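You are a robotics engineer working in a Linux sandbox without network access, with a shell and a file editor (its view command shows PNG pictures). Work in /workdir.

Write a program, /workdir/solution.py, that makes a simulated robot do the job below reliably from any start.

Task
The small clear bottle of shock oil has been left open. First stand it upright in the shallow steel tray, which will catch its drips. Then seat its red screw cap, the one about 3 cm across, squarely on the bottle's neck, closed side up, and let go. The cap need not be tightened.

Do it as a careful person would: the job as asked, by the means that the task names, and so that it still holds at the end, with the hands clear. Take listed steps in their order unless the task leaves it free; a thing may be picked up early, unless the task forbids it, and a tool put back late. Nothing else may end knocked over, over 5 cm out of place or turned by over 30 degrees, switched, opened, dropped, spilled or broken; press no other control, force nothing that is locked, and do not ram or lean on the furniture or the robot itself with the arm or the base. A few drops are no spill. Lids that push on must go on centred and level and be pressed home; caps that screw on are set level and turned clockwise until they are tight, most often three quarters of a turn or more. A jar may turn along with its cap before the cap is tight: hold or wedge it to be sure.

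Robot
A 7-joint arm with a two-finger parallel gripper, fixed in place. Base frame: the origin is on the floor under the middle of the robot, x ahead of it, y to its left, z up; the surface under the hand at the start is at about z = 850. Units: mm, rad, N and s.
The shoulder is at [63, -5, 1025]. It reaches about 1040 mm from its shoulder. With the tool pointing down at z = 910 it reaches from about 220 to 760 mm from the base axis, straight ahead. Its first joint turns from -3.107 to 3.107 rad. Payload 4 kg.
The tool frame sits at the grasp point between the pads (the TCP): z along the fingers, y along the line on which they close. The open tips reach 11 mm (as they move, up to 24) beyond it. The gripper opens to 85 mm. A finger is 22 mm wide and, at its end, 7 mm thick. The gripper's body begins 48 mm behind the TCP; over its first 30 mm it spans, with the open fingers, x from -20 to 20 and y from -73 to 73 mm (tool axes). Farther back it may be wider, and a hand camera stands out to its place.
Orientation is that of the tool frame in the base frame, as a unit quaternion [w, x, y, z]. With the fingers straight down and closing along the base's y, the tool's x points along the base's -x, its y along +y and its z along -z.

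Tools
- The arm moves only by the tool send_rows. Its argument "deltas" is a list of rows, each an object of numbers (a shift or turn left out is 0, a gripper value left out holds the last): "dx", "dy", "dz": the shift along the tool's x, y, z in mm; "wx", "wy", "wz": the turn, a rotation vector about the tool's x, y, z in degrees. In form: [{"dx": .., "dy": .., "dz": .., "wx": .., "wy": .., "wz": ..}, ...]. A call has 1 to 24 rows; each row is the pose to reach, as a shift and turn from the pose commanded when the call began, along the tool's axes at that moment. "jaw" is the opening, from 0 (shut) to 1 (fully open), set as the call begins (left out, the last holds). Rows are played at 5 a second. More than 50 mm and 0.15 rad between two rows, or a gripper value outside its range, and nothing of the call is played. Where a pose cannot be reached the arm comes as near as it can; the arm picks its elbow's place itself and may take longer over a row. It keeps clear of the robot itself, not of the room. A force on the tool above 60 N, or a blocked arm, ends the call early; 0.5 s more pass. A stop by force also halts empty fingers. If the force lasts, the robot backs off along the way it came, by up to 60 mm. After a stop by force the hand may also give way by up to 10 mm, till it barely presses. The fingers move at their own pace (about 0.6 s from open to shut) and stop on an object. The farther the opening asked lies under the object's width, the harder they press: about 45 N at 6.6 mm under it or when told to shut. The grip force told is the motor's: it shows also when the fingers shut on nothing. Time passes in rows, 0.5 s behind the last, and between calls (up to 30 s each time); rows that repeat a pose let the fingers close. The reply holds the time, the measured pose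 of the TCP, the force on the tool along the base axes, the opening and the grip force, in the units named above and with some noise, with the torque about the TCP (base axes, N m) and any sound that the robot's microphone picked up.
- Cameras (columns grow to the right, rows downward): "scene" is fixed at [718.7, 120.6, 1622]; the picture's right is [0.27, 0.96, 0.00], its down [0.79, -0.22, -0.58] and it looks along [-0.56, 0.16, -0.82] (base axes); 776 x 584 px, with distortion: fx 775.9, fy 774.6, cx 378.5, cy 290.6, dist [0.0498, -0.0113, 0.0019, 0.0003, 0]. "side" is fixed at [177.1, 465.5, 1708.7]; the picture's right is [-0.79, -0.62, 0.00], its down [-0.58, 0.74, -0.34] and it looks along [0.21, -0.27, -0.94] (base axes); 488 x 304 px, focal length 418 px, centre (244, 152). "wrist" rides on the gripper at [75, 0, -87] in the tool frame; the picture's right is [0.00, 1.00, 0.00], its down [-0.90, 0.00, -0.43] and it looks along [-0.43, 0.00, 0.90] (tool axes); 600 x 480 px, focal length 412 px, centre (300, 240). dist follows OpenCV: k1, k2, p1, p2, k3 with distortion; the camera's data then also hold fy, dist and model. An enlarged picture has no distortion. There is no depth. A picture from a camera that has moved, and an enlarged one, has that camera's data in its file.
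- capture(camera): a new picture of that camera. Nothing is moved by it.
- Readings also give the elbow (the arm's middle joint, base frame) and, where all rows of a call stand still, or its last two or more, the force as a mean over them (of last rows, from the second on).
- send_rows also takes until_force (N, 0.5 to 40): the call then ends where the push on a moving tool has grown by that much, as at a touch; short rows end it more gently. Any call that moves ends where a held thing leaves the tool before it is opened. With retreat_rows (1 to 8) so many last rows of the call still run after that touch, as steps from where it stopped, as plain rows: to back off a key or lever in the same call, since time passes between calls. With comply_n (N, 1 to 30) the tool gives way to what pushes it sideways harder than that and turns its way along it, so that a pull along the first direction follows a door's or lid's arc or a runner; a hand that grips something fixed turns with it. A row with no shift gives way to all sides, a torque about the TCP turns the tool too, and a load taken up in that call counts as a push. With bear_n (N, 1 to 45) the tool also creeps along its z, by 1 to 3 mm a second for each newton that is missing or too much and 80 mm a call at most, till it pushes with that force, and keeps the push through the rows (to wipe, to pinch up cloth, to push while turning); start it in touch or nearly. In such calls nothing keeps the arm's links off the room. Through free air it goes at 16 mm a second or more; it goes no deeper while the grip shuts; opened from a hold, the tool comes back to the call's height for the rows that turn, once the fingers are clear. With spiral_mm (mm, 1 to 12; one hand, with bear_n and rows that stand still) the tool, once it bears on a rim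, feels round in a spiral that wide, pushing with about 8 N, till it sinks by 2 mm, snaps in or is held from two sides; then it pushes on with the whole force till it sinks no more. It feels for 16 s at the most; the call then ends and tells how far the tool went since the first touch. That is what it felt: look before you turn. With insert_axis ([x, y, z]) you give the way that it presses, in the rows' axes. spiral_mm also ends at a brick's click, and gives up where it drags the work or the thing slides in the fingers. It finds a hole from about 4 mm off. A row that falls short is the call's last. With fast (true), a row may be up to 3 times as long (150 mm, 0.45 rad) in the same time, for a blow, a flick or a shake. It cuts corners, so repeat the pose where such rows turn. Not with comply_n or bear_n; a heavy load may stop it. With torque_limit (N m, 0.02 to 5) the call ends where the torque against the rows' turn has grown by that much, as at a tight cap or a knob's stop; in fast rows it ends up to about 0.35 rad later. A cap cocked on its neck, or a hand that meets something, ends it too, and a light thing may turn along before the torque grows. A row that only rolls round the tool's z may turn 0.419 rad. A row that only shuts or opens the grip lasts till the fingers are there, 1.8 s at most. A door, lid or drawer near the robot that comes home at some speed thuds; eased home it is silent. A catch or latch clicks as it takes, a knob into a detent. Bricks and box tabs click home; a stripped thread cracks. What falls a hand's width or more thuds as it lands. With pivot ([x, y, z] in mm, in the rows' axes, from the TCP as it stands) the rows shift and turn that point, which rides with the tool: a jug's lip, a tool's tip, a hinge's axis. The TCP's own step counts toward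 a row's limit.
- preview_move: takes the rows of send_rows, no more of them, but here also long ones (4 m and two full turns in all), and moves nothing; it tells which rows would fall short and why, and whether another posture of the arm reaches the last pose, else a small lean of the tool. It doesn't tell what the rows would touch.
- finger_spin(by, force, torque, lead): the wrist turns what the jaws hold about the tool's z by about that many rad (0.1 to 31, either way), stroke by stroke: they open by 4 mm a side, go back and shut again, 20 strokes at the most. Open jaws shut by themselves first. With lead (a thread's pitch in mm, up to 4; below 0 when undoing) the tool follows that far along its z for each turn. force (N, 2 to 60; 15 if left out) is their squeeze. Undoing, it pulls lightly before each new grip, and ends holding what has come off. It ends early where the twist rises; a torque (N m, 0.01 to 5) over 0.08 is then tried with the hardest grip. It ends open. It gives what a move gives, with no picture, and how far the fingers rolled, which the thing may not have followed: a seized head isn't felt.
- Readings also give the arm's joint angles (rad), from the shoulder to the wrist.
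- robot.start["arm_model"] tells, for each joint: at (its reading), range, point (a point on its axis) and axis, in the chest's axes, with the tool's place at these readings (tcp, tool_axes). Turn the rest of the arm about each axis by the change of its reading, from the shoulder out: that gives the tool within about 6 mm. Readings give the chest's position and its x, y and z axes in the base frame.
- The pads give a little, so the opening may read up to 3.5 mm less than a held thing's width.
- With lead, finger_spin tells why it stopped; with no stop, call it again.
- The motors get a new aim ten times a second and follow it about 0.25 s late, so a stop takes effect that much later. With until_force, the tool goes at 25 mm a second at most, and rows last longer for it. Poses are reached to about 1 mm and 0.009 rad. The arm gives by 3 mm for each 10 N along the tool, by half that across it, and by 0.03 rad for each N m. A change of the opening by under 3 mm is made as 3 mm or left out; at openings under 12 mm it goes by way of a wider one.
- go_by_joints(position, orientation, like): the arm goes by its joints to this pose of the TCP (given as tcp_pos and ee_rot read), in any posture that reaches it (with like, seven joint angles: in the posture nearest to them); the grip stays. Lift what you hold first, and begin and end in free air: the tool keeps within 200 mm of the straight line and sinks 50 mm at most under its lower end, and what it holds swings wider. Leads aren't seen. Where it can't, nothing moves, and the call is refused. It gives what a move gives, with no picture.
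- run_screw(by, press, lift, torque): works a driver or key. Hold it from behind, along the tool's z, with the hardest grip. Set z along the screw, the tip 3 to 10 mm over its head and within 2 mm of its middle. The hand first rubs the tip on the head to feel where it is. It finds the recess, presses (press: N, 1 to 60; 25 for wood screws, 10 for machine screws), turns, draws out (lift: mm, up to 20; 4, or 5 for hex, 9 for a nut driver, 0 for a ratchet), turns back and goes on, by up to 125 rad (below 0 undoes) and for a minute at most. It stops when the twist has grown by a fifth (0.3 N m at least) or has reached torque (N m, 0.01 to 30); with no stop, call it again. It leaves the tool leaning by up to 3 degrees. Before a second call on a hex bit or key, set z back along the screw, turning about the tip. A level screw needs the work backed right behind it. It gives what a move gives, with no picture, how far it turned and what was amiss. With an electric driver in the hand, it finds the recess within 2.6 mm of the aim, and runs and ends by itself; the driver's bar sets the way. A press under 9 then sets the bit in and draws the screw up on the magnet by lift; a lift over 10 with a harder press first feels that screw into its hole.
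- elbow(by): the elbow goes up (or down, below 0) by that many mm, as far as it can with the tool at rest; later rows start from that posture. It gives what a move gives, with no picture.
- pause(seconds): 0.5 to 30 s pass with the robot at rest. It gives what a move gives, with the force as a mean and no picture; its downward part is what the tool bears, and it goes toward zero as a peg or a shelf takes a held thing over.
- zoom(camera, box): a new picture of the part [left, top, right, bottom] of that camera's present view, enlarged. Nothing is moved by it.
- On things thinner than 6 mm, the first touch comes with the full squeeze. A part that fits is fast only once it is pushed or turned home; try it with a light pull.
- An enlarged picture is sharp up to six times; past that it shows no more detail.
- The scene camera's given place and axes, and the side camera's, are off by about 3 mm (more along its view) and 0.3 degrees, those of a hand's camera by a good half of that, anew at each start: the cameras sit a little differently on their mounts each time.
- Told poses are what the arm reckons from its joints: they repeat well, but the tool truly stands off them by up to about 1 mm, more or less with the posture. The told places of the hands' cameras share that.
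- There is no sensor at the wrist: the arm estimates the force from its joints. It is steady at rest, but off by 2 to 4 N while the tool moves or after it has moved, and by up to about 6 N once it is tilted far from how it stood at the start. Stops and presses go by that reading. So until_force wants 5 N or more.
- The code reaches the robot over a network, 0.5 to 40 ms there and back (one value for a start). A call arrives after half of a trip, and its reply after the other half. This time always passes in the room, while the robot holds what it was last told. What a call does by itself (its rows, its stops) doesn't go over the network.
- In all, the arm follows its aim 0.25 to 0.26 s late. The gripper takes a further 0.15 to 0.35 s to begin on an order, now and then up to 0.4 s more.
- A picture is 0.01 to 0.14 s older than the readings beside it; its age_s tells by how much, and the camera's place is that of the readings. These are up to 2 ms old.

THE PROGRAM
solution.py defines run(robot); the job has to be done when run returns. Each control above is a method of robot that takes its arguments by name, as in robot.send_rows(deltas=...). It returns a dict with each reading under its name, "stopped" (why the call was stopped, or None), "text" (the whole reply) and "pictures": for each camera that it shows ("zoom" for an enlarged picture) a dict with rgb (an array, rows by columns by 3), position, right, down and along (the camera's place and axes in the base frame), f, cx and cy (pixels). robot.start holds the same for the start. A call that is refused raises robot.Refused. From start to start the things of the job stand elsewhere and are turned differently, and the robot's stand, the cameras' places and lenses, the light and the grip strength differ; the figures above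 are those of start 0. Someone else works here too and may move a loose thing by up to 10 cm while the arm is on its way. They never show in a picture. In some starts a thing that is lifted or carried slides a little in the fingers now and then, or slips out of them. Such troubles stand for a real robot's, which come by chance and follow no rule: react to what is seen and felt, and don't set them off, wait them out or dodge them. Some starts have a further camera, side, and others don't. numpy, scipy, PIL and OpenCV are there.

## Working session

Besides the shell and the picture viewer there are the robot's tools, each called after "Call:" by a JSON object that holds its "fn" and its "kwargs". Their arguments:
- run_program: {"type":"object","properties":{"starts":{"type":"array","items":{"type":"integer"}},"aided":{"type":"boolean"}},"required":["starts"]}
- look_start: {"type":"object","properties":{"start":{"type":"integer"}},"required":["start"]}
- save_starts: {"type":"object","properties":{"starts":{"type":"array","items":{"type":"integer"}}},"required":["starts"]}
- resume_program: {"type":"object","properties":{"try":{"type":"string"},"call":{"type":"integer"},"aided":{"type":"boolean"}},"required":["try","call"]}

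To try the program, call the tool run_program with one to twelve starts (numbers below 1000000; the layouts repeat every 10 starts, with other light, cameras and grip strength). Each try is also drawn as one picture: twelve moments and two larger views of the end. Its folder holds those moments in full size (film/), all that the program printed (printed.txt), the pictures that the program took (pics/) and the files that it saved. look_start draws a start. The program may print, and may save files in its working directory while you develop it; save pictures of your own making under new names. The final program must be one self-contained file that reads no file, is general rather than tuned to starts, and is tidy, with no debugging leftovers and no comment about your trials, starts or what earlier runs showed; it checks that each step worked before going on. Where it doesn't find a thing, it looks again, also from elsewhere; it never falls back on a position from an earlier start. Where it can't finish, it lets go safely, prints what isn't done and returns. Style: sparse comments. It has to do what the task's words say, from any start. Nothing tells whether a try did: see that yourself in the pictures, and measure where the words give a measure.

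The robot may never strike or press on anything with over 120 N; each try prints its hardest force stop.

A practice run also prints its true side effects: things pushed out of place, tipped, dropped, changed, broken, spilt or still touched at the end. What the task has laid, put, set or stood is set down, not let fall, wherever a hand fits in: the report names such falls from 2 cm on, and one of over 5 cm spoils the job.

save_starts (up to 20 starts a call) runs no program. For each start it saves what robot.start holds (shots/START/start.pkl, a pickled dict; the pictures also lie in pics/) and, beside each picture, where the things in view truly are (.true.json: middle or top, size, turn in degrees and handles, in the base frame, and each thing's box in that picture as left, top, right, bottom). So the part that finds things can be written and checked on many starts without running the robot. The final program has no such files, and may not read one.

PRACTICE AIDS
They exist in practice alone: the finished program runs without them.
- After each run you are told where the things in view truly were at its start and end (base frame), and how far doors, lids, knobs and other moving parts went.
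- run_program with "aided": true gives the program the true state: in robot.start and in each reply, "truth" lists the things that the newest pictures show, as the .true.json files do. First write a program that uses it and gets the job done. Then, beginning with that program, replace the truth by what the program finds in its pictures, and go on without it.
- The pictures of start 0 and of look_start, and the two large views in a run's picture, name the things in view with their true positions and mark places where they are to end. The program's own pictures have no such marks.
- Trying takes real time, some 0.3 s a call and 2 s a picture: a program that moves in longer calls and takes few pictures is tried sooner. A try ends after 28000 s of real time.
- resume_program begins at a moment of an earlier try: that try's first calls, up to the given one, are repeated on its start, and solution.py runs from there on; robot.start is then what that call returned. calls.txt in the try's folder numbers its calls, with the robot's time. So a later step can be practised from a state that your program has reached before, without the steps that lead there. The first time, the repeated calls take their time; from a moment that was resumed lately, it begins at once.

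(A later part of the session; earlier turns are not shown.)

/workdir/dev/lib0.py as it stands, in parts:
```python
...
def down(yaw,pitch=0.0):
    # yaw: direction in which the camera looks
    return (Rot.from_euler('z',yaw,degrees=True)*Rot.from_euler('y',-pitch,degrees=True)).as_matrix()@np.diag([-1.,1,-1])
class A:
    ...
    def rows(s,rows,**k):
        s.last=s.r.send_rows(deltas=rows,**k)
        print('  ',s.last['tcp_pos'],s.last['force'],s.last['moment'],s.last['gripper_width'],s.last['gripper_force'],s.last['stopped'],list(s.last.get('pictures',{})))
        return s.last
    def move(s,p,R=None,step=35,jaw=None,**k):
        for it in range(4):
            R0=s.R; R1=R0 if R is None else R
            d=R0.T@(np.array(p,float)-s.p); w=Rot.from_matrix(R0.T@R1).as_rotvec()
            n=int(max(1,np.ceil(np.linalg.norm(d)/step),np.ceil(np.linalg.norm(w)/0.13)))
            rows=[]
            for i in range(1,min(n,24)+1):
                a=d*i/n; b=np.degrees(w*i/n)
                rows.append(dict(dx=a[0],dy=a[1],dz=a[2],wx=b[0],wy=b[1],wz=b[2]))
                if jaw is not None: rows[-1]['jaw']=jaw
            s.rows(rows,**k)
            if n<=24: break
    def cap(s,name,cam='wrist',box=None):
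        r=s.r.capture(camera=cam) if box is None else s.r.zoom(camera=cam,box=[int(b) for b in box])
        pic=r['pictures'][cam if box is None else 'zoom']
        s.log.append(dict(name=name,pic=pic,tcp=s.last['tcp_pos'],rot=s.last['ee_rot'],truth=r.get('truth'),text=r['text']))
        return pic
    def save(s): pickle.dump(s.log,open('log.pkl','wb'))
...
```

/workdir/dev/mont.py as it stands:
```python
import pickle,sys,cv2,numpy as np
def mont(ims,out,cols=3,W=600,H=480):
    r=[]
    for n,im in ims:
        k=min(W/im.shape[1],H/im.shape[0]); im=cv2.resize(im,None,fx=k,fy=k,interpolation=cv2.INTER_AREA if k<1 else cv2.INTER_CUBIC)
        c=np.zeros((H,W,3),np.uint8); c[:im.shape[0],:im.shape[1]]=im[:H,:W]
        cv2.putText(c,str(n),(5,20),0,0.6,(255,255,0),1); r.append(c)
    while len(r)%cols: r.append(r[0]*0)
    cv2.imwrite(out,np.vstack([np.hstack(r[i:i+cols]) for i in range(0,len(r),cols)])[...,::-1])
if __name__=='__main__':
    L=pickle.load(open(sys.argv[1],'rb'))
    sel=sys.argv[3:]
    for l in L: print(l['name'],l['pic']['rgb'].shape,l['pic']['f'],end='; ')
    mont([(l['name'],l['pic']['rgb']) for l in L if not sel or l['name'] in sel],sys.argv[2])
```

Call:
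{"fn": "run_program", "kwargs": {"starts": [0], "aided": true}}

```text
start 0: the program crashed; ended at 4 s after 6 calls; force stops 0; side effects: none; picture: runs/004_start0/film.png
truly, at the start (base frame, mm): shock oil bottle middle [455.0, 391.0, 906.0], turned -8.0 degrees; steel parts tray top [314.0, 399.0, 852.0], turned -45.0 degrees; lid middle [441.0, 159.0, 858.0], turned -45.0 degrees; steel parts tray middle [314.0, 399.0, 860.0], turned -45.0 degrees; front right wheel middle [644.0, 390.0, 966.0], turned to -0.0 degrees (shut 0.0, open 360.0); steering tie rod middle [670.0, 342.0, 957.0], turned to -0.0 degrees (shut 0.0, open 30.0); steering servo arm middle [676.0, 346.0, 962.0], turned to 0.0 degrees (shut 0.0, open 30.0); front left wheel middle [716.0, 317.0, 938.0], turned to -0.0 degrees (shut 0.0, open 360.0); battery strap middle [703.0, 465.0, 1003.0], turned to 180.0 degrees (shut 0.0, open 180.0); light kit lead middle [656.0, 395.0, 859.0], turned -45.0 degrees; cream pack plug middle [705.0, 483.0, 1009.0], turned 142.0 degrees; pack wire middle [721.0, 460.0, 1002.0]; pack wire middle [724.0, 463.0, 1003.0]; crawler chassis middle [738.0, 412.0, 967.0], turned -45.0 degrees; battery pack middle [749.0, 422.0, 989.0], turned -45.0 degrees; crawler battery socket middle [725.0, 452.0, 948.0], turned 135.0 degrees
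truly, at the end (base frame, mm): shock oil bottle middle [455.0, 391.0, 906.0], turned -8.0 degrees; steel parts tray top [314.0, 399.0, 852.0], turned -45.0 degrees; lid middle [441.0, 159.0, 858.0], turned -45.0 degrees; steel parts tray middle [314.0, 399.0, 860.0], turned -45.0 degrees; front right wheel middle [644.0, 390.0, 966.0], turned to -0.0 degrees (shut 0.0, open 360.0); light kit lead middle [656.0, 395.0, 859.0], turned -45.0 degrees; battery strap middle [703.0, 465.0, 1003.0], turned to 180.0 degrees (shut 0.0, open 180.0); front left wheel middle [716.0, 317.0, 938.0], turned to -0.0 degrees (shut 0.0, open 360.0); cream pack plug middle [705.0, 483.0, 1009.0], turned 142.0 degrees; work stand middle [736.0, 407.0, 905.0], turned -45.0 degrees; pack wire middle [721.0, 460.0, 1002.0]; pack wire middle [724.0, 463.0, 1003.0]; crawler chassis middle [738.0, 412.0, 967.0], turned -45.0 degrees; battery pack middle [749.0, 422.0, 989.0], turned -45.0 degrees; charger mode key middle [721.0, 564.0, 883.0], slid to -0.0 (shut 0.0, open 1.0); rear right wheel middle [753.0, 499.0, 966.0], turned to -0.0 degrees (shut 0.0, open 360.0)
truly, parts that move: front right wheel turns from 0 (shut) to 360 (open) degrees: -0 at the start, -0 to -0 on the way, -0 at the end; steering tie rod turns from 0 (shut) to 30 (open) degrees: -0 at the start, -0 to -0 on the way, -0 at the end; steering servo arm turns from 0 (shut) to 30 (open) degrees: 0 at the start, 0 to 0 on the way, 0 at the end; front left wheel turns from 0 (shut) to 360 (open) degrees: -0 at the start, -0 to -0 on the way, -0 at the end; battery strap turns from 0 (shut) to 180 (open) degrees: 180 at the start, 180 to 180 on the way, 180 at the end; rear right wheel turns from 0 (shut) to 360 (open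) degrees: -0 at the start, -0 to -0 on the way, -0 at the end; charger mode key slides from 0 (shut) to 1 (open) mm: -0 at the start, -0 to -0 on the way, -0 at the end
   [455.3, 390.9, 1000.4] [1.3, 0.4, 2.1] [0.16, 0.3, 0.02] 85.2 0.2 None []
    T b0 shock oil bottle [455.0, 391.0, 906.0] 0 [850.0, 963.0]
    T b0 lid [441.0, 159.0, 858.0] 0 [850.0, 866.0]
    T b0 steel parts tray [314.0, 399.0, 860.0] 0 [850.0, 870.0]
   [454.8, 390.8, 989.1] [1.8, 1.4, 1.4] [-0.04, 0.32, 0.07] 85.2 0.0 None []
   [455.5, 391.4, 924.1] [0.5, 1.5, 0.3] [-0.02, 0.13, -0.01] 85.2 0.2 None []
    T b1 shock oil bottle [455.0, 391.0, 906.0] 0 [850.0, 963.0]
    T b1 lid [441.0, 159.0, 858.0] 0 [850.0, 866.0]
    T b1 steel parts tray [314.0, 399.0, 860.0] 0 [850.0, 870.0]
Traceback (most recent call last):
  File "solution.py", line 56, in run
    try: go(a,robot)
         ~~^^^^^^^^^
  File "solution.py", line 67, in go
    for w in (50,44,41,38): still(3,jaw=w/85)
                            ~~~~~^^^^^^^^^^^^
  File "solution.py", line 61, in <lambda>
    still=lambda n,**k: a.rows([dict(dx=0,**k)]*n)
                        ~~~~~~^^^^^^^^^^^^^^^^^^^^
  File "solution.py", line 15, in rows
    s.last=s.r.send_rows(deltas=rows,**k)
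           ~~~~~~~~~~~~~^^^^^^^^^^^^^^^^^
Refused: a row must be an object with the names that the interface gives
```

```bash
cd /workdir; python3 - <<'E'
import re
for f in ('dev/lib0.py','solution.py'):
    s=open(f).read()
    s=s.replace("                if jaw is not None: rows[-1]['jaw']=jaw\n","").replace("step=35,jaw=None,**k","step=35,**k").replace("a.rows([dict(dx=0,**k)]*n)","a.rows([dict(dx=0)]*n,**k)")
    open(f,'w').write(s)
E
```

```text
(no output)
```

Call:
{"fn": "run_program", "kwargs": {"starts": [0], "aided": true}}

```text
start 0: the program ran to its end; ended at 48 s after 53 calls; force stops 0; side effects: none; picture: runs/005_start0/film.png
truly, at the start (base frame, mm): shock oil bottle middle [455.0, 391.0, 906.0], turned -8.0 degrees; steel parts tray top [314.0, 399.0, 852.0], turned -45.0 degrees; lid middle [441.0, 159.0, 858.0], turned -45.0 degrees; steel parts tray middle [314.0, 399.0, 860.0], turned -45.0 degrees; front right wheel middle [644.0, 390.0, 966.0], turned to -0.0 degrees (shut 0.0, open 360.0); steering tie rod middle [670.0, 342.0, 957.0], turned to -0.0 degrees (shut 0.0, open 30.0); steering servo arm middle [676.0, 346.0, 962.0], turned to 0.0 degrees (shut 0.0, open 30.0); front left wheel middle [716.0, 317.0, 938.0], turned to -0.0 degrees (shut 0.0, open 360.0); battery strap middle [703.0, 465.0, 1003.0], turned to 180.0 degrees (shut 0.0, open 180.0); light kit lead middle [656.0, 395.0, 859.0], turned -45.0 degrees; cream pack plug middle [705.0, 483.0, 1009.0], turned 142.0 degrees; pack wire middle [721.0, 460.0, 1002.0]; pack wire middle [724.0, 463.0, 1003.0]; crawler chassis middle [738.0, 412.0, 967.0], turned -45.0 degrees; battery pack middle [749.0, 422.0, 989.0], turned -45.0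 degrees; crawler battery socket middle [725.0, 452.0, 948.0], turned 135.0 degrees
truly, at the end (base frame, mm): shock oil bottle middle [315.0, 398.0, 908.0], turned -9.0 degrees; steel parts tray top [314.0, 399.0, 852.0], turned -45.0 degrees; lid middle [315.0, 398.0, 963.0], turned -45.0 degrees; steel parts tray middle [314.0, 399.0, 860.0], turned -45.0 degrees; front right wheel middle [644.0, 390.0, 966.0], turned to -0.0 degrees (shut 0.0, open 360.0); cleaning brush middle [233.0, 799.0, 867.0], turned 35.0 degrees; steering tie rod middle [670.0, 342.0, 957.0], turned to -0.0 degrees (shut 0.0, open 30.0); steering servo arm middle [676.0, 346.0, 962.0], turned to 0.0 degrees (shut 0.0, open 30.0); light kit lead middle [656.0, 395.0, 859.0], turned -45.0 degrees; cream pack balance plug middle [694.0, 446.0, 988.0], turned 10.0 degrees
truly, parts that move: front right wheel turns from 0 (shut) to 360 (open) degrees: -0 at the start, -0 to -0 on the way, -0 at the end; steering tie rod turns from 0 (shut) to 30 (open) degrees: -0 at the start, -0 to -0 on the way, -0 at the end; steering servo arm turns from 0 (shut) to 30 (open) degrees: 0 at the start, 0 to 0 on the way, 0 at the end; front left wheel turns from 0 (shut) to 360 (open) degrees: -0 at the start, -0 to -0 on the way, -0 at the end; battery strap turns from 0 (shut) to 180 (open) degrees: 180 at the start, 180 to 180 on the way, 180 at the end; rear right wheel turns from 0 (shut) to 360 (open) degrees: -0 at the start, -0 to -0 on the way, -0 at the end; charger mode key slides from 0 (shut) to 1 (open) mm: -0 at the start, -0 to -0 on the way, -0 at the end
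c3 steel parts tray [314.0, 399.0, 860.0] 0 [850.0, 870.0]
   [312.7, 397.5, 1010.7] [0.5, 0.7, 0.7] [0.01, 0.14, 0.09] 27.6 18.8 None []
    T c4 shock oil bottle [314.0, 398.0, 908.0] 0 [852.0, 965.0]
    T c4 lid [313.0, 398.0, 991.0] 1 [983.0, 999.0]
    T c4 steel parts tray [314.0, 399.0, 860.0] 0 [850.0, 870.0]
   [314.5, 397.9, 996.6] [-0.3, 0.5, 0.8] [-0.02, -0.01, 0.14] 27.6 19.2 None []
   [314.2, 397.7, 995.8] [-0.2, 0.5, 1.3] [-0.03, -0.03, 0.09] 27.6 19.5 None []
    T c5 shock oil bottle [314.0, 398.0, 908.0] 0 [852.0, 965.0]
    T c5 lid [315.0, 398.0, 976.0] 0 [968.0, 984.0]
    T c5 steel parts tray [314.0, 399.0, 860.0] 0 [850.0, 870.0]
   [314.1, 397.3, 983.3] [0.7, 0.5, 2.0] [-0.08, 0.08, 0.06] 27.6 19.1 stopped in row 17: the force on the tool changed by as much as was asked; the commanded pose now lies on the row's line, as far along as the tool got []
clock: 41.9
tcp_pos: [314.1, 397.3, 983.3]
ee_rot: [0.0, 0.086, 0.996, 0.002]
force: [0.7, 0.5, 2.0]
moment: [-0.08, 0.08, 0.06]
gripper_width: 27.6
gripper_force: 19.1
joint angles: [0.878, 0.445, -0.18, 1.499, 0.08, 1.201, 1.899]
elbow: [178.9, 135.1, 1405.0]
joints allow a turn about the tool's z of: [5.934, -2.094]
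chest position: [-0.1, 0.1, 1024.8]
chest axes: [[1.0, 0.0, 0.0], [0.0, 1.0, 0.0], [0.0, 0.0, 1.0]]
stopped in row 17: the force on the tool changed by as much as was asked; the commanded pose now lies on the row's line, as far along as the tool got
   [314.1, 397.3, 983.3] [0.6, 0.2, 1.6] [-0.06, 0.04, 0.05] 27.6 18.9 None []
    T c6 shock oil bottle [315.0, 398.0, 909.0] 0 [852.0, 965.0]
    T c6 lid [314.0, 397.0, 964.0] 0 [955.0, 972.0]
    T c6 steel parts tray [314.0, 399.0, 860.0] 0 [850.0, 870.0]
   [314.1, 397.3, 983.3] [0.6, 0.4, 1.4] [-0.06, 0.05, 0.06] 49.6 0.1 None []
    T c7 shock oil bottle [315.0, 398.0, 908.0] 0 [852.0, 965.0]
    T c7 lid [315.0, 398.0, 963.0] 0 [955.0, 971.0]
    T c7 steel parts tray [314.0, 399.0, 860.0] 0 [850.0, 870.0]
   [313.5, 399.1, 1019.9] [-0.1, 0.3, 0.8] [0.03, 0.0, 0.0] 49.6 0.1 None []
    T c8 shock oil bottle [315.0, 398.0, 908.0] 0 [852.0, 965.0]
    T c8 lid [315.0, 398.0, 963.0] 0 [955.0, 971.0]
    T c8 steel parts tray [314.0, 399.0, 860.0] 0 [850.0, 870.0]
   [253.3, 407.3, 1020.5] [1.7, 0.6, 0.4] [0.18, 0.22, -0.16] 49.6 0.1 None []
    T c9 shock oil bottle [315.0, 398.0, 908.0] 0 [852.0, 965.0]
    T c9 lid [315.0, 398.0, 963.0] 0 [955.0, 971.0]
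    T c9 steel parts tray [314.0, 399.0, 860.0] 0 [850.0, 870.0]
```

```bash
cd /workdir; grep -v "steel\|chest\|elbow" runs/005_start0/printed.txt | head -70; python3 dev/mont.py runs/005_start0/log.pkl dev/a.png b1 b3 b3s c1 c2 c5 c5z c6z c7z c8 c9 c9z
```

```text
   [455.2, 391.1, 999.7] [0.1, 0.4, 1.1] [0.14, 0.1, 0.09] 85.2 0.0 None []
    T b0 shock oil bottle [455.0, 391.0, 906.0] 0 [850.0, 963.0]
    T b0 lid [441.0, 159.0, 858.0] 0 [850.0, 866.0]
   [454.8, 390.3, 990.4] [-0.3, 1.2, 1.9] [-0.01, -0.01, 0.05] 85.2 0.0 None []
   [455.5, 391.6, 924.0] [-0.7, 0.8, 0.7] [0.02, -0.07, 0.0] 85.2 0.0 None []
    T b1 shock oil bottle [455.0, 391.0, 906.0] 0 [850.0, 963.0]
    T b1 lid [441.0, 159.0, 858.0] 0 [850.0, 866.0]
   [455.4, 391.6, 923.9] [-0.7, 0.8, 0.4] [0.02, -0.07, 0.01] 50.4 0.2 None []
   [455.4, 391.5, 923.9] [-0.6, 0.8, 0.4] [0.03, -0.06, 0.0] 44.4 0.1 None []
   [455.4, 391.5, 924.0] [-0.7, 0.8, 0.5] [0.04, -0.07, 0.01] 42.0 2.1 None []
   [455.4, 391.5, 924.0] [-0.8, 0.8, 0.6] [0.04, -0.09, 0.01] 42.0 20.4 None []
    T b2 shock oil bottle [455.0, 392.0, 906.0] 0 [850.0, 963.0]
    T b2 lid [441.0, 159.0, 858.0] 0 [850.0, 866.0]
   [454.8, 390.8, 955.6] [0.9, 1.1, 0.4] [-0.02, 0.13, -0.05] 42.0 20.2 None []
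    T b3 shock oil bottle [454.0, 391.0, 938.0] 0 [882.0, 995.0]
    T b3 lid [441.0, 159.0, 858.0] 0 [850.0, 866.0]
    T b3s shock oil bottle [454.0, 391.0, 938.0] 0 [882.0, 995.0]
    T b3s lid [441.0, 159.0, 858.0] 0 [850.0, 866.0]
   [314.5, 398.8, 956.0] [-0.2, 1.5, -0.9] [-0.16, -0.02, 0.01] 42.0 21.0 None []
    T b4 shock oil bottle [314.0, 399.0, 939.0] 0 [882.0, 995.0]
    T b4 lid [441.0, 159.0, 858.0] 0 [850.0, 866.0]
   [313.1, 399.2, 931.5] [-0.7, 1.0, 0.5] [-0.03, -0.09, -0.02] 42.0 20.3 None []
   [314.6, 398.6, 925.9] [-0.5, 1.5, 2.1] [-0.13, 0.02, 0.02] 42.0 20.8 stopped in row 11: the force on the tool changed by as much as was asked; the commanded pose now lies on the row's line, as far along as the tool got []
clock: 17.4
tcp_pos: [314.6, 398.6, 925.9]
ee_rot: [0.003, 0.09, 0.996, -0.001]
force: [-0.5, 1.5, 2.1]
moment: [-0.13, 0.02, 0.02]
gripper_width: 42.0
gripper_force: 20.8
joint angles: [0.904, 0.508, -0.15, 1.597, 0.089, 1.044, 1.881]
joints allow a turn about the tool's z of: [5.934, -2.094]
stopped in row 11: the force on the tool changed by as much as was asked; the commanded pose now lies on the row's line, as far along as the tool got
   [314.6, 398.6, 925.9] [-0.4, 1.5, 1.8] [-0.14, 0.02, 0.01] 42.0 20.3 None []
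    T b5 shock oil bottle [314.0, 399.0, 909.0] 0 [852.0, 965.0]
    T b5 lid [441.0, 159.0, 858.0] 0 [850.0, 866.0]
   [314.2, 398.7, 925.8] [-1.1, 1.4, 1.7] [-0.06, -0.1, 0.02] 85.2 0.0 None []
   [313.9, 399.4, 1000.8] [-0.2, -0.1, 0.8] [0.08, 0.06, 0.06] 85.2 0.0 None []
    T b6 shock oil bottle [314.0, 398.0, 908.0] 0 [852.0, 965.0]
    T b6 lid [441.0, 159.0, 858.0] 0 [850.0, 866.0]
   [440.7, 157.9, 999.3] [-0.1, 1.9, 0.3] [-0.12, 0.07, 0.0] 85.2 0.0 None []
    T c0 shock oil bottle [314.0, 398.0, 908.0] 0 [852.0, 965.0]
    T c0 lid [441.0, 159.0, 858.0] 0 [850.0, 866.0]
   [441.9, 158.2, 899.8] [0.0, 0.8, 2.2] [-0.06, 0.05, -0.05] 50.4 0.0 None []
   [440.8, 159.4, 877.1] [-0.9, 0.1, 0.7] [0.03, -0.02, 0.0] 50.4 0.2 None []
    T c1 shock oil bottle [314.0, 398.0, 908.0] 0 [852.0, 965.0]
    T c1 lid [441.0, 159.0, 858.0] 0 [850.0, 866.0]
   [440.7, 159.8, 878.2] [-0.1, 1.9, 0.6] [-0.24, 0.07, -0.02] 34.4 0.1 None []
   [441.0, 159.9, 877.9] [-0.4, 1.8, 0.5] [-0.22, 0.01, -0.02] 30.4 0.0 None []
   [441.0, 159.9, 877.9] [-0.5, 1.9, 0.4] [-0.23, -0.02, -0.01] 27.6 0.6 None []
   [441.0, 159.9, 878.0] [-0.4, 1.8, 0.7] [-0.22, 0.01, -0.03] 27.6 19.4 None []
    T c2 shock oil bottle [314.0, 398.0, 908.0] 0 [852.0, 965.0]
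    T c2 lid [441.0, 159.0, 858.0] 0 [850.0, 866.0]
   [440.2, 158.9, 1009.5] [0.6, 1.5, 1.4] [-0.18, 0.19, 0.11] 27.6 18.8 None []
    T c3 shock oil bottle [314.0, 398.0, 908.0] 0 [852.0, 965.0]
    T c3 lid [441.0, 159.0, 990.0] 0 [982.0, 998.0]
   [312.7, 397.5, 1010.7] [0.5, 0.7, 0.7] [0.01, 0.14, 0.09] 27.6 18.8 None []
    T c4 shock oil bottle [314.0, 398.0, 908.0] 0 [852.0, 965.0]
    T c4 lid [313.0, 398.0, 991.0] 1 [983.0, 999.0]
   [314.5, 397.9, 996.6] [-0.3, 0.5, 0.8] [-0.02, -0.01, 0.14] 27.6 19.2 None []
   [314.2, 397.7, 995.8] [-0.2, 0.5, 1.3] [-0.03, -0.03, 0.09] 27.6 19.5 None []
    T c5 shock oil bottle [314.0, 398.0, 908.0] 0 [852.0, 965.0]
    T c5 lid [315.0, 398.0, 976.0] 0 [968.0, 984.0]
   [314.1, 397.3, 983.3] [0.7, 0.5, 2.0] [-0.08, 0.08, 0.06] 27.6 19.1 stopped in row 17: the force on the tool changed by as much as was asked; the commanded pose now lies on the row's line, as far along as the tool got []
clock: 41.9
tcp_pos: [314.1, 397.3, 983.3]
ee_rot: [0.0, 0.086, 0.996, 0.002]
force: [0.7, 0.5, 2.0]
moment: [-0.08, 0.08, 0.06]
gripper_width: 27.6
b0 (480, 600, 3) 412.4; b1 (480, 600, 3) 412.4; b2 (480, 600, 3) 412.4; b3 (480, 600, 3) 412.4; b3s (584, 776, 3) 775.9; b4 (480, 600, 3) 412.4; b5 (480, 600, 3) 412.4; b6 (480, 600, 3) 412.4; c0 (480, 600, 3) 412.4; c1 (480, 600, 3) 412.4; c2 (480, 600, 3) 412.4; c2z (480, 600, 3) 1099.8; c3 (480, 600, 3) 412.4; c4 (480, 600, 3) 412.4; c5 (480, 600, 3) 412.4; c5z (480, 600, 3) 989.8; c6 (480, 600, 3) 412.4; c6z (480, 600, 3) 989.8; c7 (480, 600, 3) 412.4; c7z (480, 600, 3) 989.8; c8 (480, 600, 3) 412.4; c9 (480, 600, 3) 412.4; c9z (480, 600, 3) 1979.7; 
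```

View /workdir/dev/a.png

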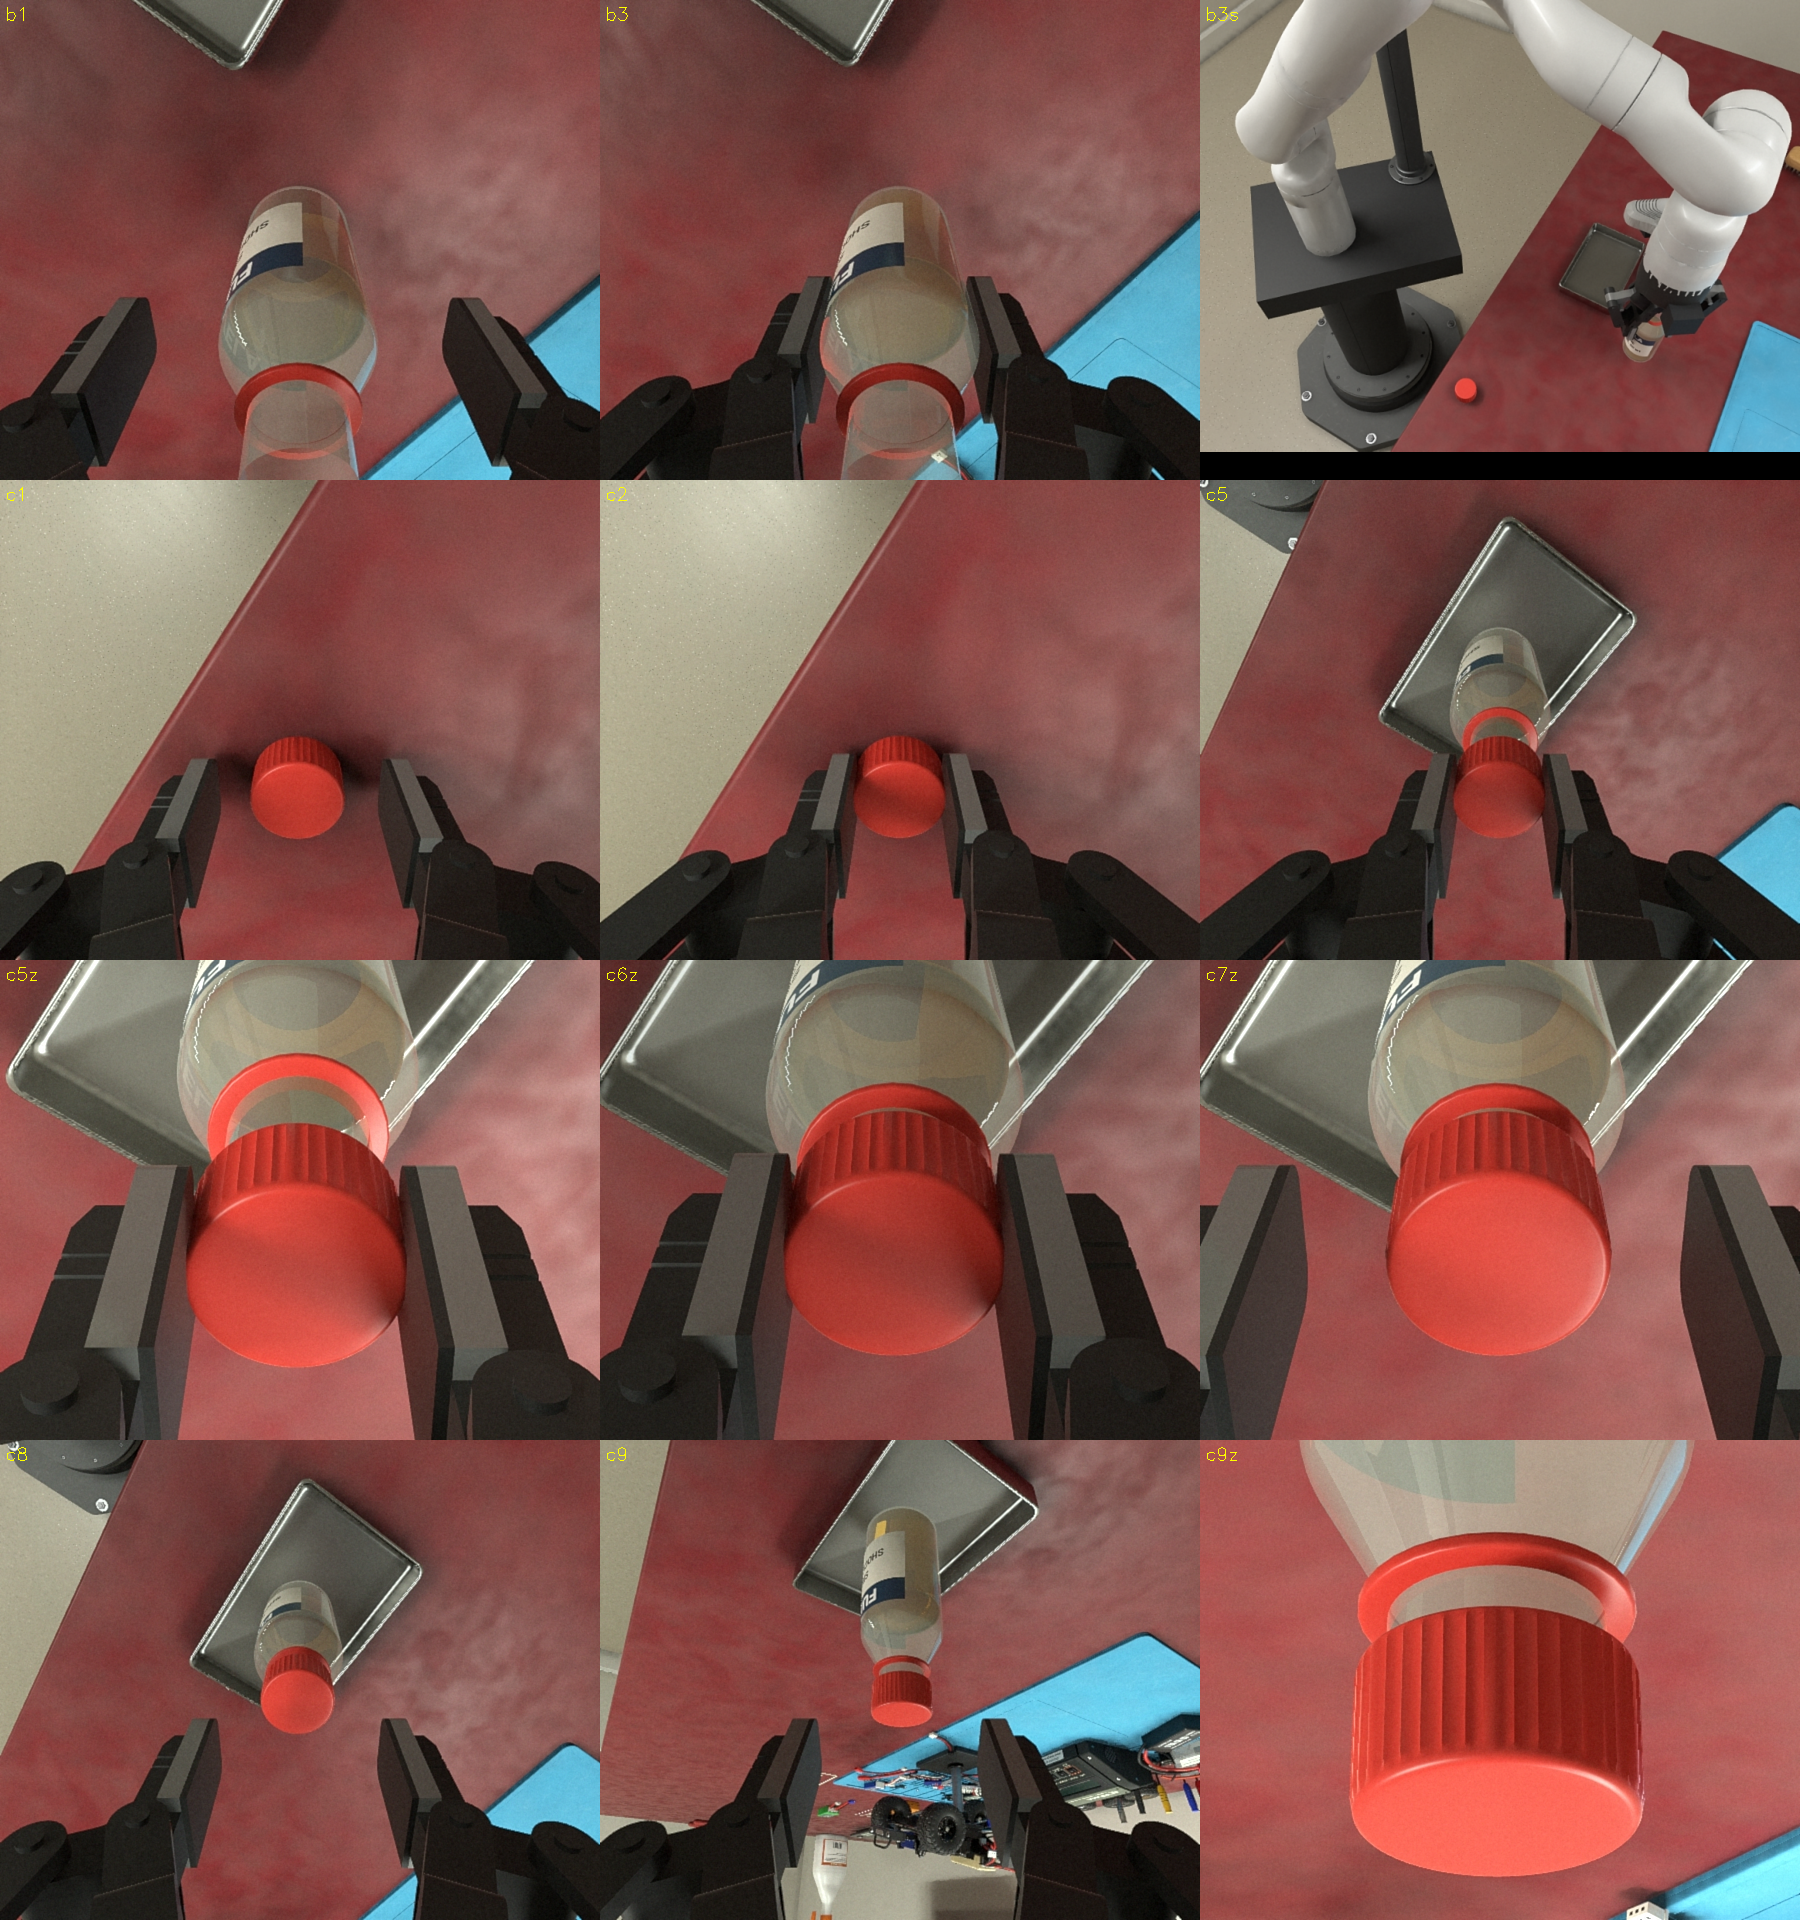

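```bash
cd /workdir; tail -22 runs/005_start0/calls.txt | cut -c1-150; cp solution.py dev/exp1.py; cat dev/lib0.py > solution.py; cat >> solution.py <<'E'
def tr(a,name,cam='wrist'):
    a.cap(name,cam); t=a.log[-1]['truth']
    o={}
    for x in t or []:
        if x['name'] in('shock oil bottle','lid') and 'centre' in x: o[x['name'][:3]]=np.array(x['centre']); print('    T',name,x['name'][:3],x['centre'],x.get('tilt'),x.get('yaw'),x.get('foot_top_z'))
    return o
def run(robot):
    a=A(robot)
    still=lambda n,**k: a.rows([dict(dx=0)]*n,**k)
    still(2); tr(a,'s')
    still(10,bear_n=8); tr(a,'p8')
    still(10,bear_n=20); tr(a,'p20')
    a.rows([dict(wz=-6*i) for i in range(1,16)],bear_n=5); tr(a,'back')
    a.rows([dict(wz=10*i) for i in range(1,20)],bear_n=5,torque_limit=0.15); tr(a,'fw')
    a.rows([dict(wz=10*i) for i in range(1,13)],bear_n=5,torque_limit=0.15); tr(a,'fw2')
    still(4,jaw=50/85); tr(a,'open')
    a.save()
E
```

```text
32 31.5 s capture
33 31.5 s zoom
34 33.4 s send_rows
35 33.4 s capture
36 36.1 s send_rows
37 36.1 s capture
38 37.2 s send_rows
39 38.0 s send_rows
40 38.0 s capture
41 38.0 s zoom
42 41.9 s send_rows
43 43.0 s send_rows
44 43.0 s capture
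45 43.0 s zoom
46 44.9 s send_rows
47 44.9 s capture
48 45.0 s zoom
49 46.3 s send_rows
50 46.3 s capture
51 47.8 s send_rows
52 47.8 s capture
53 47.8 s zoom
```

Call:
{"fn": "resume_program", "kwargs": {"try": "005_start0", "call": 43, "aided": true}}

```text
start 0: the program ran to its end; ended at 64 s after 14 calls; force stops 0; side effects: none; picture: runs/006_start0/film.png
truly, at the start (base frame, mm): shock oil bottle middle [455.0, 391.0, 906.0], turned -8.0 degrees; steel parts tray top [314.0, 399.0, 852.0], turned -45.0 degrees; lid middle [441.0, 159.0, 858.0], turned -45.0 degrees; steel parts tray middle [314.0, 399.0, 860.0], turned -45.0 degrees; front right wheel middle [644.0, 390.0, 966.0], turned to -0.0 degrees (shut 0.0, open 360.0); steering tie rod middle [670.0, 342.0, 957.0], turned to -0.0 degrees (shut 0.0, open 30.0); steering servo arm middle [676.0, 346.0, 962.0], turned to 0.0 degrees (shut 0.0, open 30.0); front left wheel middle [716.0, 317.0, 938.0], turned to -0.0 degrees (shut 0.0, open 360.0); battery strap middle [703.0, 465.0, 1003.0], turned to 180.0 degrees (shut 0.0, open 180.0); light kit lead middle [656.0, 395.0, 859.0], turned -45.0 degrees; cream pack plug middle [705.0, 483.0, 1009.0], turned 142.0 degrees; pack wire middle [721.0, 460.0, 1002.0]; pack wire middle [724.0, 463.0, 1003.0]; crawler chassis middle [738.0, 412.0, 967.0], turned -45.0 degrees; battery pack middle [749.0, 422.0, 989.0], turned -45.0 degrees; crawler battery socket middle [725.0, 452.0, 948.0], turned 135.0 degrees
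truly, at the end (base frame, mm): shock oil bottle middle [316.0, 399.0, 908.0], turned -106.0 degrees; steel parts tray top [314.0, 399.0, 852.0], turned -45.0 degrees; lid middle [316.0, 399.0, 962.0], turned 95.0 degrees; steel parts tray middle [314.0, 399.0, 860.0], turned -45.0 degrees; front right wheel middle [644.0, 390.0, 966.0], turned to -0.0 degrees (shut 0.0, open 360.0); light kit lead middle [656.0, 395.0, 859.0], turned -45.0 degrees; battery strap middle [703.0, 465.0, 1003.0], turned to 180.0 degrees (shut 0.0, open 180.0); cream pack plug middle [705.0, 483.0, 1009.0], turned 142.0 degrees; pack wire middle [721.0, 460.0, 1002.0]; front left wheel middle [716.0, 317.0, 938.0], turned to -0.0 degrees (shut 0.0, open 360.0); pack wire middle [724.0, 463.0, 1003.0]; cleaning brush middle [233.0, 799.0, 867.0], turned 35.0 degrees; radio transmitter middle [469.0, 795.0, 869.0], turned -45.0 degrees; crawler chassis middle [738.0, 412.0, 967.0], turned -45.0 degrees; work stand middle [736.0, 407.0, 905.0], turned -45.0 degrees; battery pack middle [749.0, 422.0, 989.0], turned -45.0 degrees
truly, parts that move: front right wheel turns from 0 (shut) to 360 (open) degrees: -0 at the start, -0 to -0 on the way, -0 at the end; steering tie rod turns from 0 (shut) to 30 (open) degrees: -0 at the start, -0 to -0 on the way, -0 at the end; steering servo arm turns from 0 (shut) to 30 (open) degrees: 0 at the start, 0 to 0 on the way, 0 at the end; front left wheel turns from 0 (shut) to 360 (open) degrees: -0 at the start, -0 to -0 on the way, -0 at the end; battery strap turns from 0 (shut) to 180 (open) degrees: 180 at the start, 180 to 180 on the way, 180 at the end
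   [314.0, 397.4, 983.2] [0.6, 0.4, 1.8] [-0.09, 0.06, 0.05] 27.6 19.3 None []
    T s sho [315.0, 398.0, 909.0] 0 -9.0 [852.0, 965.0]
    T s lid [314.0, 397.0, 964.0] 0 -45.0 [955.0, 972.0]
   [314.2, 397.8, 983.1] [0.1, -0.5, 8.4] [-0.21, 0.11, 0.05] 27.6 19.5 None []
    T p8 sho [315.0, 398.0, 908.0] 0 -9.0 [852.0, 965.0]
    T p8 lid [315.0, 398.0, 963.0] 0 -45.0 [955.0, 972.0]
   [314.7, 399.2, 982.8] [-0.2, -2.4, 20.3] [-0.17, 0.04, 0.06] 27.6 18.6 None []
    T p20 sho [315.0, 399.0, 908.0] 0 -9.0 [852.0, 965.0]
    T p20 lid [315.0, 399.0, 963.0] 0 -45.0 [955.0, 971.0]
   [314.5, 399.0, 983.0] [0.9, 2.7, 5.7] [-0.09, 0.33, 0.07] 27.6 19.0 None []
    T back sho [315.0, 399.0, 909.0] 1 78.0 [852.0, 965.0]
    T back lid [315.0, 399.0, 964.0] 1 45.0 [955.0, 972.0]
   [314.5, 397.8, 982.1] [0.3, 1.9, 4.0] [-0.18, -0.03, -0.04] 27.6 18.6 None []
    T fw sho [315.0, 398.0, 909.0] 1 -33.0 [852.0, 965.0]
    T fw lid [315.0, 398.0, 963.0] 1 -145.0 [955.0, 971.0]
   [314.9, 397.6, 981.6] [-0.2, 0.9, 4.9] [-0.28, -0.19, -0.07] 27.6 19.2 None []
    T fw2 sho [316.0, 398.0, 909.0] 1 -106.0 [852.0, 966.0]
    T fw2 lid [315.0, 398.0, 962.0] 1 95.0 [954.0, 971.0]
   [314.1, 398.3, 979.8] [-1.3, 0.8, 0.9] [-0.04, -0.13, -0.09] 49.6 0.1 None []
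    T open sho [316.0, 399.0, 908.0] 0 -106.0 [852.0, 965.0]
    T open lid [316.0, 399.0, 962.0] 0 95.0 [954.0, 970.0]
```

```bash
cd /workdir; cat dev/lib0.py > solution.py; cat >> solution.py <<'E'
def tr(a,name,cam='wrist'):
    a.cap(name,cam); t=a.log[-1]['truth']
    o={}
    for x in t or []:
        if x['name'] in('shock oil bottle','lid') and 'centre' in x: o[x['name'][:3]]=np.array(x['centre']); print('    T',name,x['name'][:3],x['centre'],x.get('tilt'),x.get('foot_top_z'))
    return o
def run(robot):
    a=A(robot)
    R=down(-10)
    still=lambda n,**k: a.rows([dict(dx=0)]*n,**k)
    b=tr(a,'s')['sho']
    for off in ([1.2,0],[-2,0],[0,3],[4,0],[0,-6]):
        print('OFF',off)
        p=b[:2]+off
        a.move([*p,996],R,step=5); a.move([*p,996],R,step=5)
        a.move([*p,980],R,step=1,until_force=5); tr(a,'on')
        a.move([*a.p[:2],998],R,step=4); b=tr(a,'up')['sho']
    a.save()
E
```

```text
(no output)
```

Call:
{"fn": "resume_program", "kwargs": {"try": "005_start0", "call": 39, "aided": true}}

```text
start 0: the program ran to its end; ended at 61 s after 31 calls; force stops 0; side effects: oil bottle/cap is still touched; picture: runs/007_start0/film.png
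truly, at the start (base frame, mm): shock oil bottle middle [455.0, 391.0, 906.0], turned -8.0 degrees; steel parts tray top [314.0, 399.0, 852.0], turned -45.0 degrees; lid middle [441.0, 159.0, 858.0], turned -45.0 degrees; steel parts tray middle [314.0, 399.0, 860.0], turned -45.0 degrees; front right wheel middle [644.0, 390.0, 966.0], turned to -0.0 degrees (shut 0.0, open 360.0); steering tie rod middle [670.0, 342.0, 957.0], turned to -0.0 degrees (shut 0.0, open 30.0); steering servo arm middle [676.0, 346.0, 962.0], turned to 0.0 degrees (shut 0.0, open 30.0); front left wheel middle [716.0, 317.0, 938.0], turned to -0.0 degrees (shut 0.0, open 360.0); battery strap middle [703.0, 465.0, 1003.0], turned to 180.0 degrees (shut 0.0, open 180.0); light kit lead middle [656.0, 395.0, 859.0], turned -45.0 degrees; cream pack plug middle [705.0, 483.0, 1009.0], turned 142.0 degrees; pack wire middle [721.0, 460.0, 1002.0]; pack wire middle [724.0, 463.0, 1003.0]; crawler chassis middle [738.0, 412.0, 967.0], turned -45.0 degrees; battery pack middle [749.0, 422.0, 989.0], turned -45.0 degrees; crawler battery socket middle [725.0, 452.0, 948.0], turned 135.0 degrees
truly, at the end (base frame, mm): shock oil bottle middle [314.0, 398.0, 908.0], turned -9.0 degrees; steel parts tray top [314.0, 399.0, 852.0], turned -45.0 degrees; lid middle [315.0, 392.0, 978.0], turned -45.0 degrees; steel parts tray middle [314.0, 399.0, 860.0], turned -45.0 degrees; front right wheel middle [644.0, 390.0, 966.0], turned to -0.0 degrees (shut 0.0, open 360.0); light kit lead middle [656.0, 395.0, 859.0], turned -45.0 degrees; battery strap middle [703.0, 465.0, 1003.0], turned to 180.0 degrees (shut 0.0, open 180.0); cream pack plug middle [705.0, 483.0, 1009.0], turned 142.0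 degrees; pack wire middle [721.0, 460.0, 1002.0]; front left wheel middle [716.0, 317.0, 938.0], turned to -0.0 degrees (shut 0.0, open 360.0); pack wire middle [724.0, 463.0, 1003.0]; crawler chassis middle [738.0, 412.0, 967.0], turned -45.0 degrees; cleaning brush middle [233.0, 799.0, 867.0], turned 35.0 degrees; radio transmitter middle [469.0, 795.0, 869.0], turned -45.0 degrees; battery pack middle [749.0, 422.0, 989.0], turned -45.0 degrees; work stand middle [736.0, 407.0, 905.0], turned -45.0 degrees
truly, parts that move: front right wheel turns from 0 (shut) to 360 (open) degrees: -0 at the start, -0 to -0 on the way, -0 at the end; steering tie rod turns from 0 (shut) to 30 (open) degrees: -0 at the start, -0 to -0 on the way, -0 at the end; steering servo arm turns from 0 (shut) to 30 (open) degrees: 0 at the start, 0 to 0 on the way, 0 at the end; front left wheel turns from 0 (shut) to 360 (open) degrees: -0 at the start, -0 to -0 on the way, -0 at the end; battery strap turns from 0 (shut) to 180 (open) degrees: 180 at the start, 180 to 180 on the way, 180 at the end
7, 0.07] 27.6 19.2 stopped in row 8: the force on the tool changed by as much as was asked; the commanded pose now lies on the row's line, as far along as the tool got []
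    T on sho [314.0, 398.0, 909.0] 0 [852.0, 965.0]
    T on lid [313.0, 398.0, 973.0] 0 [965.0, 981.0]
   [312.3, 397.9, 997.5] [-0.6, 1.2, 0.8] [-0.17, 0.05, -0.03] 27.6 19.2 None []
    T up sho [314.0, 398.0, 908.0] 0 [852.0, 965.0]
    T up lid [313.0, 398.0, 978.0] 0 [970.0, 986.0]
OFF [0, 3]
   [313.0, 401.2, 996.4] [0.6, 1.4, -0.2] [-0.18, 0.16, -0.05] 27.6 19.4 None []
   [314.9, 400.6, 996.5] [1.7, 0.6, -0.2] [-0.07, 0.32, -0.01] 27.6 19.6 None []
   [314.7, 401.1, 992.6] [0.3, 0.8, 0.9] [-0.03, 0.03, 0.02] 27.6 19.2 stopped in row 7: the force on the tool changed by as much as was asked; the commanded pose now lies on the row's line, as far along as the tool got []
    T on sho [314.0, 398.0, 908.0] 0 [852.0, 965.0]
    T on lid [315.0, 401.0, 973.0] 0 [965.0, 981.0]
   [315.1, 401.5, 998.9] [1.7, 0.7, 0.8] [0.0, 0.26, 0.01] 27.6 19.1 None []
    T up sho [314.0, 398.0, 908.0] 0 [852.0, 965.0]
    T up lid [316.0, 401.0, 979.0] 0 [971.0, 987.0]
OFF [4, 0]
   [317.1, 397.6, 995.4] [0.2, 1.8, 0.2] [-0.17, 0.05, 0.06] 27.6 19.0 None []
   [318.4, 398.0, 996.5] [-0.7, 1.3, 0.6] [-0.09, -0.07, 0.02] 27.6 19.3 None []
   [318.6, 397.7, 992.7] [0.0, 1.4, 1.2] [-0.14, 0.05, 0.08] 27.6 19.5 stopped in row 8: the force on the tool changed by as much as was asked; the commanded pose now lies on the row's line, as far along as the tool got []
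    T on sho [314.0, 398.0, 908.0] 0 [852.0, 965.0]
    T on lid [319.0, 398.0, 973.0] 0 [965.0, 981.0]
   [319.1, 398.0, 997.9] [0.9, 0.8, 1.2] [-0.04, 0.15, 0.03] 27.6 19.0 None []
    T up sho [314.0, 398.0, 908.0] 0 [852.0, 965.0]
    T up lid [319.0, 398.0, 978.0] 0 [970.0, 986.0]
OFF [0, -6]
   [313.3, 392.1, 996.2] [0.2, 1.0, -0.6] [-0.08, 0.02, 0.01] 27.6 19.1 None []
   [314.3, 391.3, 996.1] [1.2, 0.1, 1.1] [0.05, 0.19, 0.04] 27.6 19.2 None []
   [315.0, 392.5, 992.6] [1.5, 0.5, 1.9] [-0.07, 0.26, 0.04] 27.6 19.0 stopped in row 8: the force on the tool changed by as much as was asked; the commanded pose now lies on the row's line, as far along as the tool got []
    T on sho [314.0, 398.0, 909.0] 0 [852.0, 965.0]
    T on lid [315.0, 392.0, 973.0] 0 [965.0, 981.0]
   [314.5, 392.3, 998.1] [1.6, 0.3, 0.8] [0.01, 0.3, 0.03] 27.6 19.4 None []
    T up sho [314.0, 398.0, 908.0] 0 [852.0, 965.0]
    T up lid [315.0, 392.0, 978.0] 0 [970.0, 987.0]
```

```bash
cd /workdir; cut -c1-100 runs/007_start0/printed.txt
```

```text
    T s sho [314.0, 398.0, 908.0] 0 [852.0, 965.0]
    T s lid [315.0, 398.0, 976.0] 0 [968.0, 984.0]
OFF [1.2, 0]
   [315.2, 397.4, 995.7] [-0.7, 0.4, 1.0] [-0.03, -0.09, 0.12] 27.6 18.7 None []
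   [315.9, 398.7, 996.7] [0.0, 0.4, 1.0] [-0.05, -0.02, 0.1] 27.6 19.4 None []
   [314.9, 398.5, 992.5] [-0.6, 2.4, 0.3] [-0.29, -0.03, 0.03] 27.6 19.2 stopped in row 8: the force
    T on sho [314.0, 398.0, 909.0] 0 [852.0, 965.0]
    T on lid [315.0, 398.0, 973.0] 0 [965.0, 981.0]
   [315.0, 398.4, 997.9] [0.3, 1.6, 0.2] [-0.18, 0.14, 0.04] 27.6 19.1 None []
    T up sho [314.0, 398.0, 908.0] 0 [852.0, 965.0]
    T up lid [315.0, 398.0, 979.0] 0 [970.0, 987.0]
OFF [-2, 0]
   [312.4, 398.1, 996.2] [-0.1, 1.5, 1.3] [-0.16, 0.08, 0.04] 27.6 18.7 None []
   [311.8, 398.4, 995.6] [0.0, 0.5, 1.1] [-0.01, 0.07, 0.05] 27.6 18.5 None []
   [312.4, 398.0, 992.6] [-0.1, 1.6, 1.6] [-0.19, 0.07, 0.07] 27.6 19.2 stopped in row 8: the force 
    T on sho [314.0, 398.0, 909.0] 0 [852.0, 965.0]
    T on lid [313.0, 398.0, 973.0] 0 [965.0, 981.0]
   [312.3, 397.9, 997.5] [-0.6, 1.2, 0.8] [-0.17, 0.05, -0.03] 27.6 19.2 None []
    T up sho [314.0, 398.0, 908.0] 0 [852.0, 965.0]
    T up lid [313.0, 398.0, 978.0] 0 [970.0, 986.0]
OFF [0, 3]
   [313.0, 401.2, 996.4] [0.6, 1.4, -0.2] [-0.18, 0.16, -0.05] 27.6 19.4 None []
   [314.9, 400.6, 996.5] [1.7, 0.6, -0.2] [-0.07, 0.32, -0.01] 27.6 19.6 None []
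   [314.7, 401.1, 992.6] [0.3, 0.8, 0.9] [-0.03, 0.03, 0.02] 27.6 19.2 stopped in row 7: the force o
    T on sho [314.0, 398.0, 908.0] 0 [852.0, 965.0]
    T on lid [315.0, 401.0, 973.0] 0 [965.0, 981.0]
   [315.1, 401.5, 998.9] [1.7, 0.7, 0.8] [0.0, 0.26, 0.01] 27.6 19.1 None []
    T up sho [314.0, 398.0, 908.0] 0 [852.0, 965.0]
    T up lid [316.0, 401.0, 979.0] 0 [971.0, 987.0]
OFF [4, 0]
   [317.1, 397.6, 995.4] [0.2, 1.8, 0.2] [-0.17, 0.05, 0.06] 27.6 19.0 None []
   [318.4, 398.0, 996.5] [-0.7, 1.3, 0.6] [-0.09, -0.07, 0.02] 27.6 19.3 None []
   [318.6, 397.7, 992.7] [0.0, 1.4, 1.2] [-0.14, 0.05, 0.08] 27.6 19.5 stopped in row 8: the force o
    T on sho [314.0, 398.0, 908.0] 0 [852.0, 965.0]
    T on lid [319.0, 398.0, 973.0] 0 [965.0, 981.0]
   [319.1, 398.0, 997.9] [0.9, 0.8, 1.2] [-0.04, 0.15, 0.03] 27.6 19.0 None []
    T up sho [314.0, 398.0, 908.0] 0 [852.0, 965.0]
    T up lid [319.0, 398.0, 978.0] 0 [970.0, 986.0]
OFF [0, -6]
   [313.3, 392.1, 996.2] [0.2, 1.0, -0.6] [-0.08, 0.02, 0.01] 27.6 19.1 None []
   [314.3, 391.3, 996.1] [1.2, 0.1, 1.1] [0.05, 0.19, 0.04] 27.6 19.2 None []
   [315.0, 392.5, 992.6] [1.5, 0.5, 1.9] [-0.07, 0.26, 0.04] 27.6 19.0 stopped in row 8: the force o
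    T on sho [314.0, 398.0, 909.0] 0 [852.0, 965.0]
    T on lid [315.0, 392.0, 973.0] 0 [965.0, 981.0]
   [314.5, 392.3, 998.1] [1.6, 0.3, 0.8] [0.01, 0.3, 0.03] 27.6 19.4 None []
    T up sho [314.0, 398.0, 908.0] 0 [852.0, 965.0]
    T up lid [315.0, 392.0, 978.0] 0 [970.0, 987.0]
```

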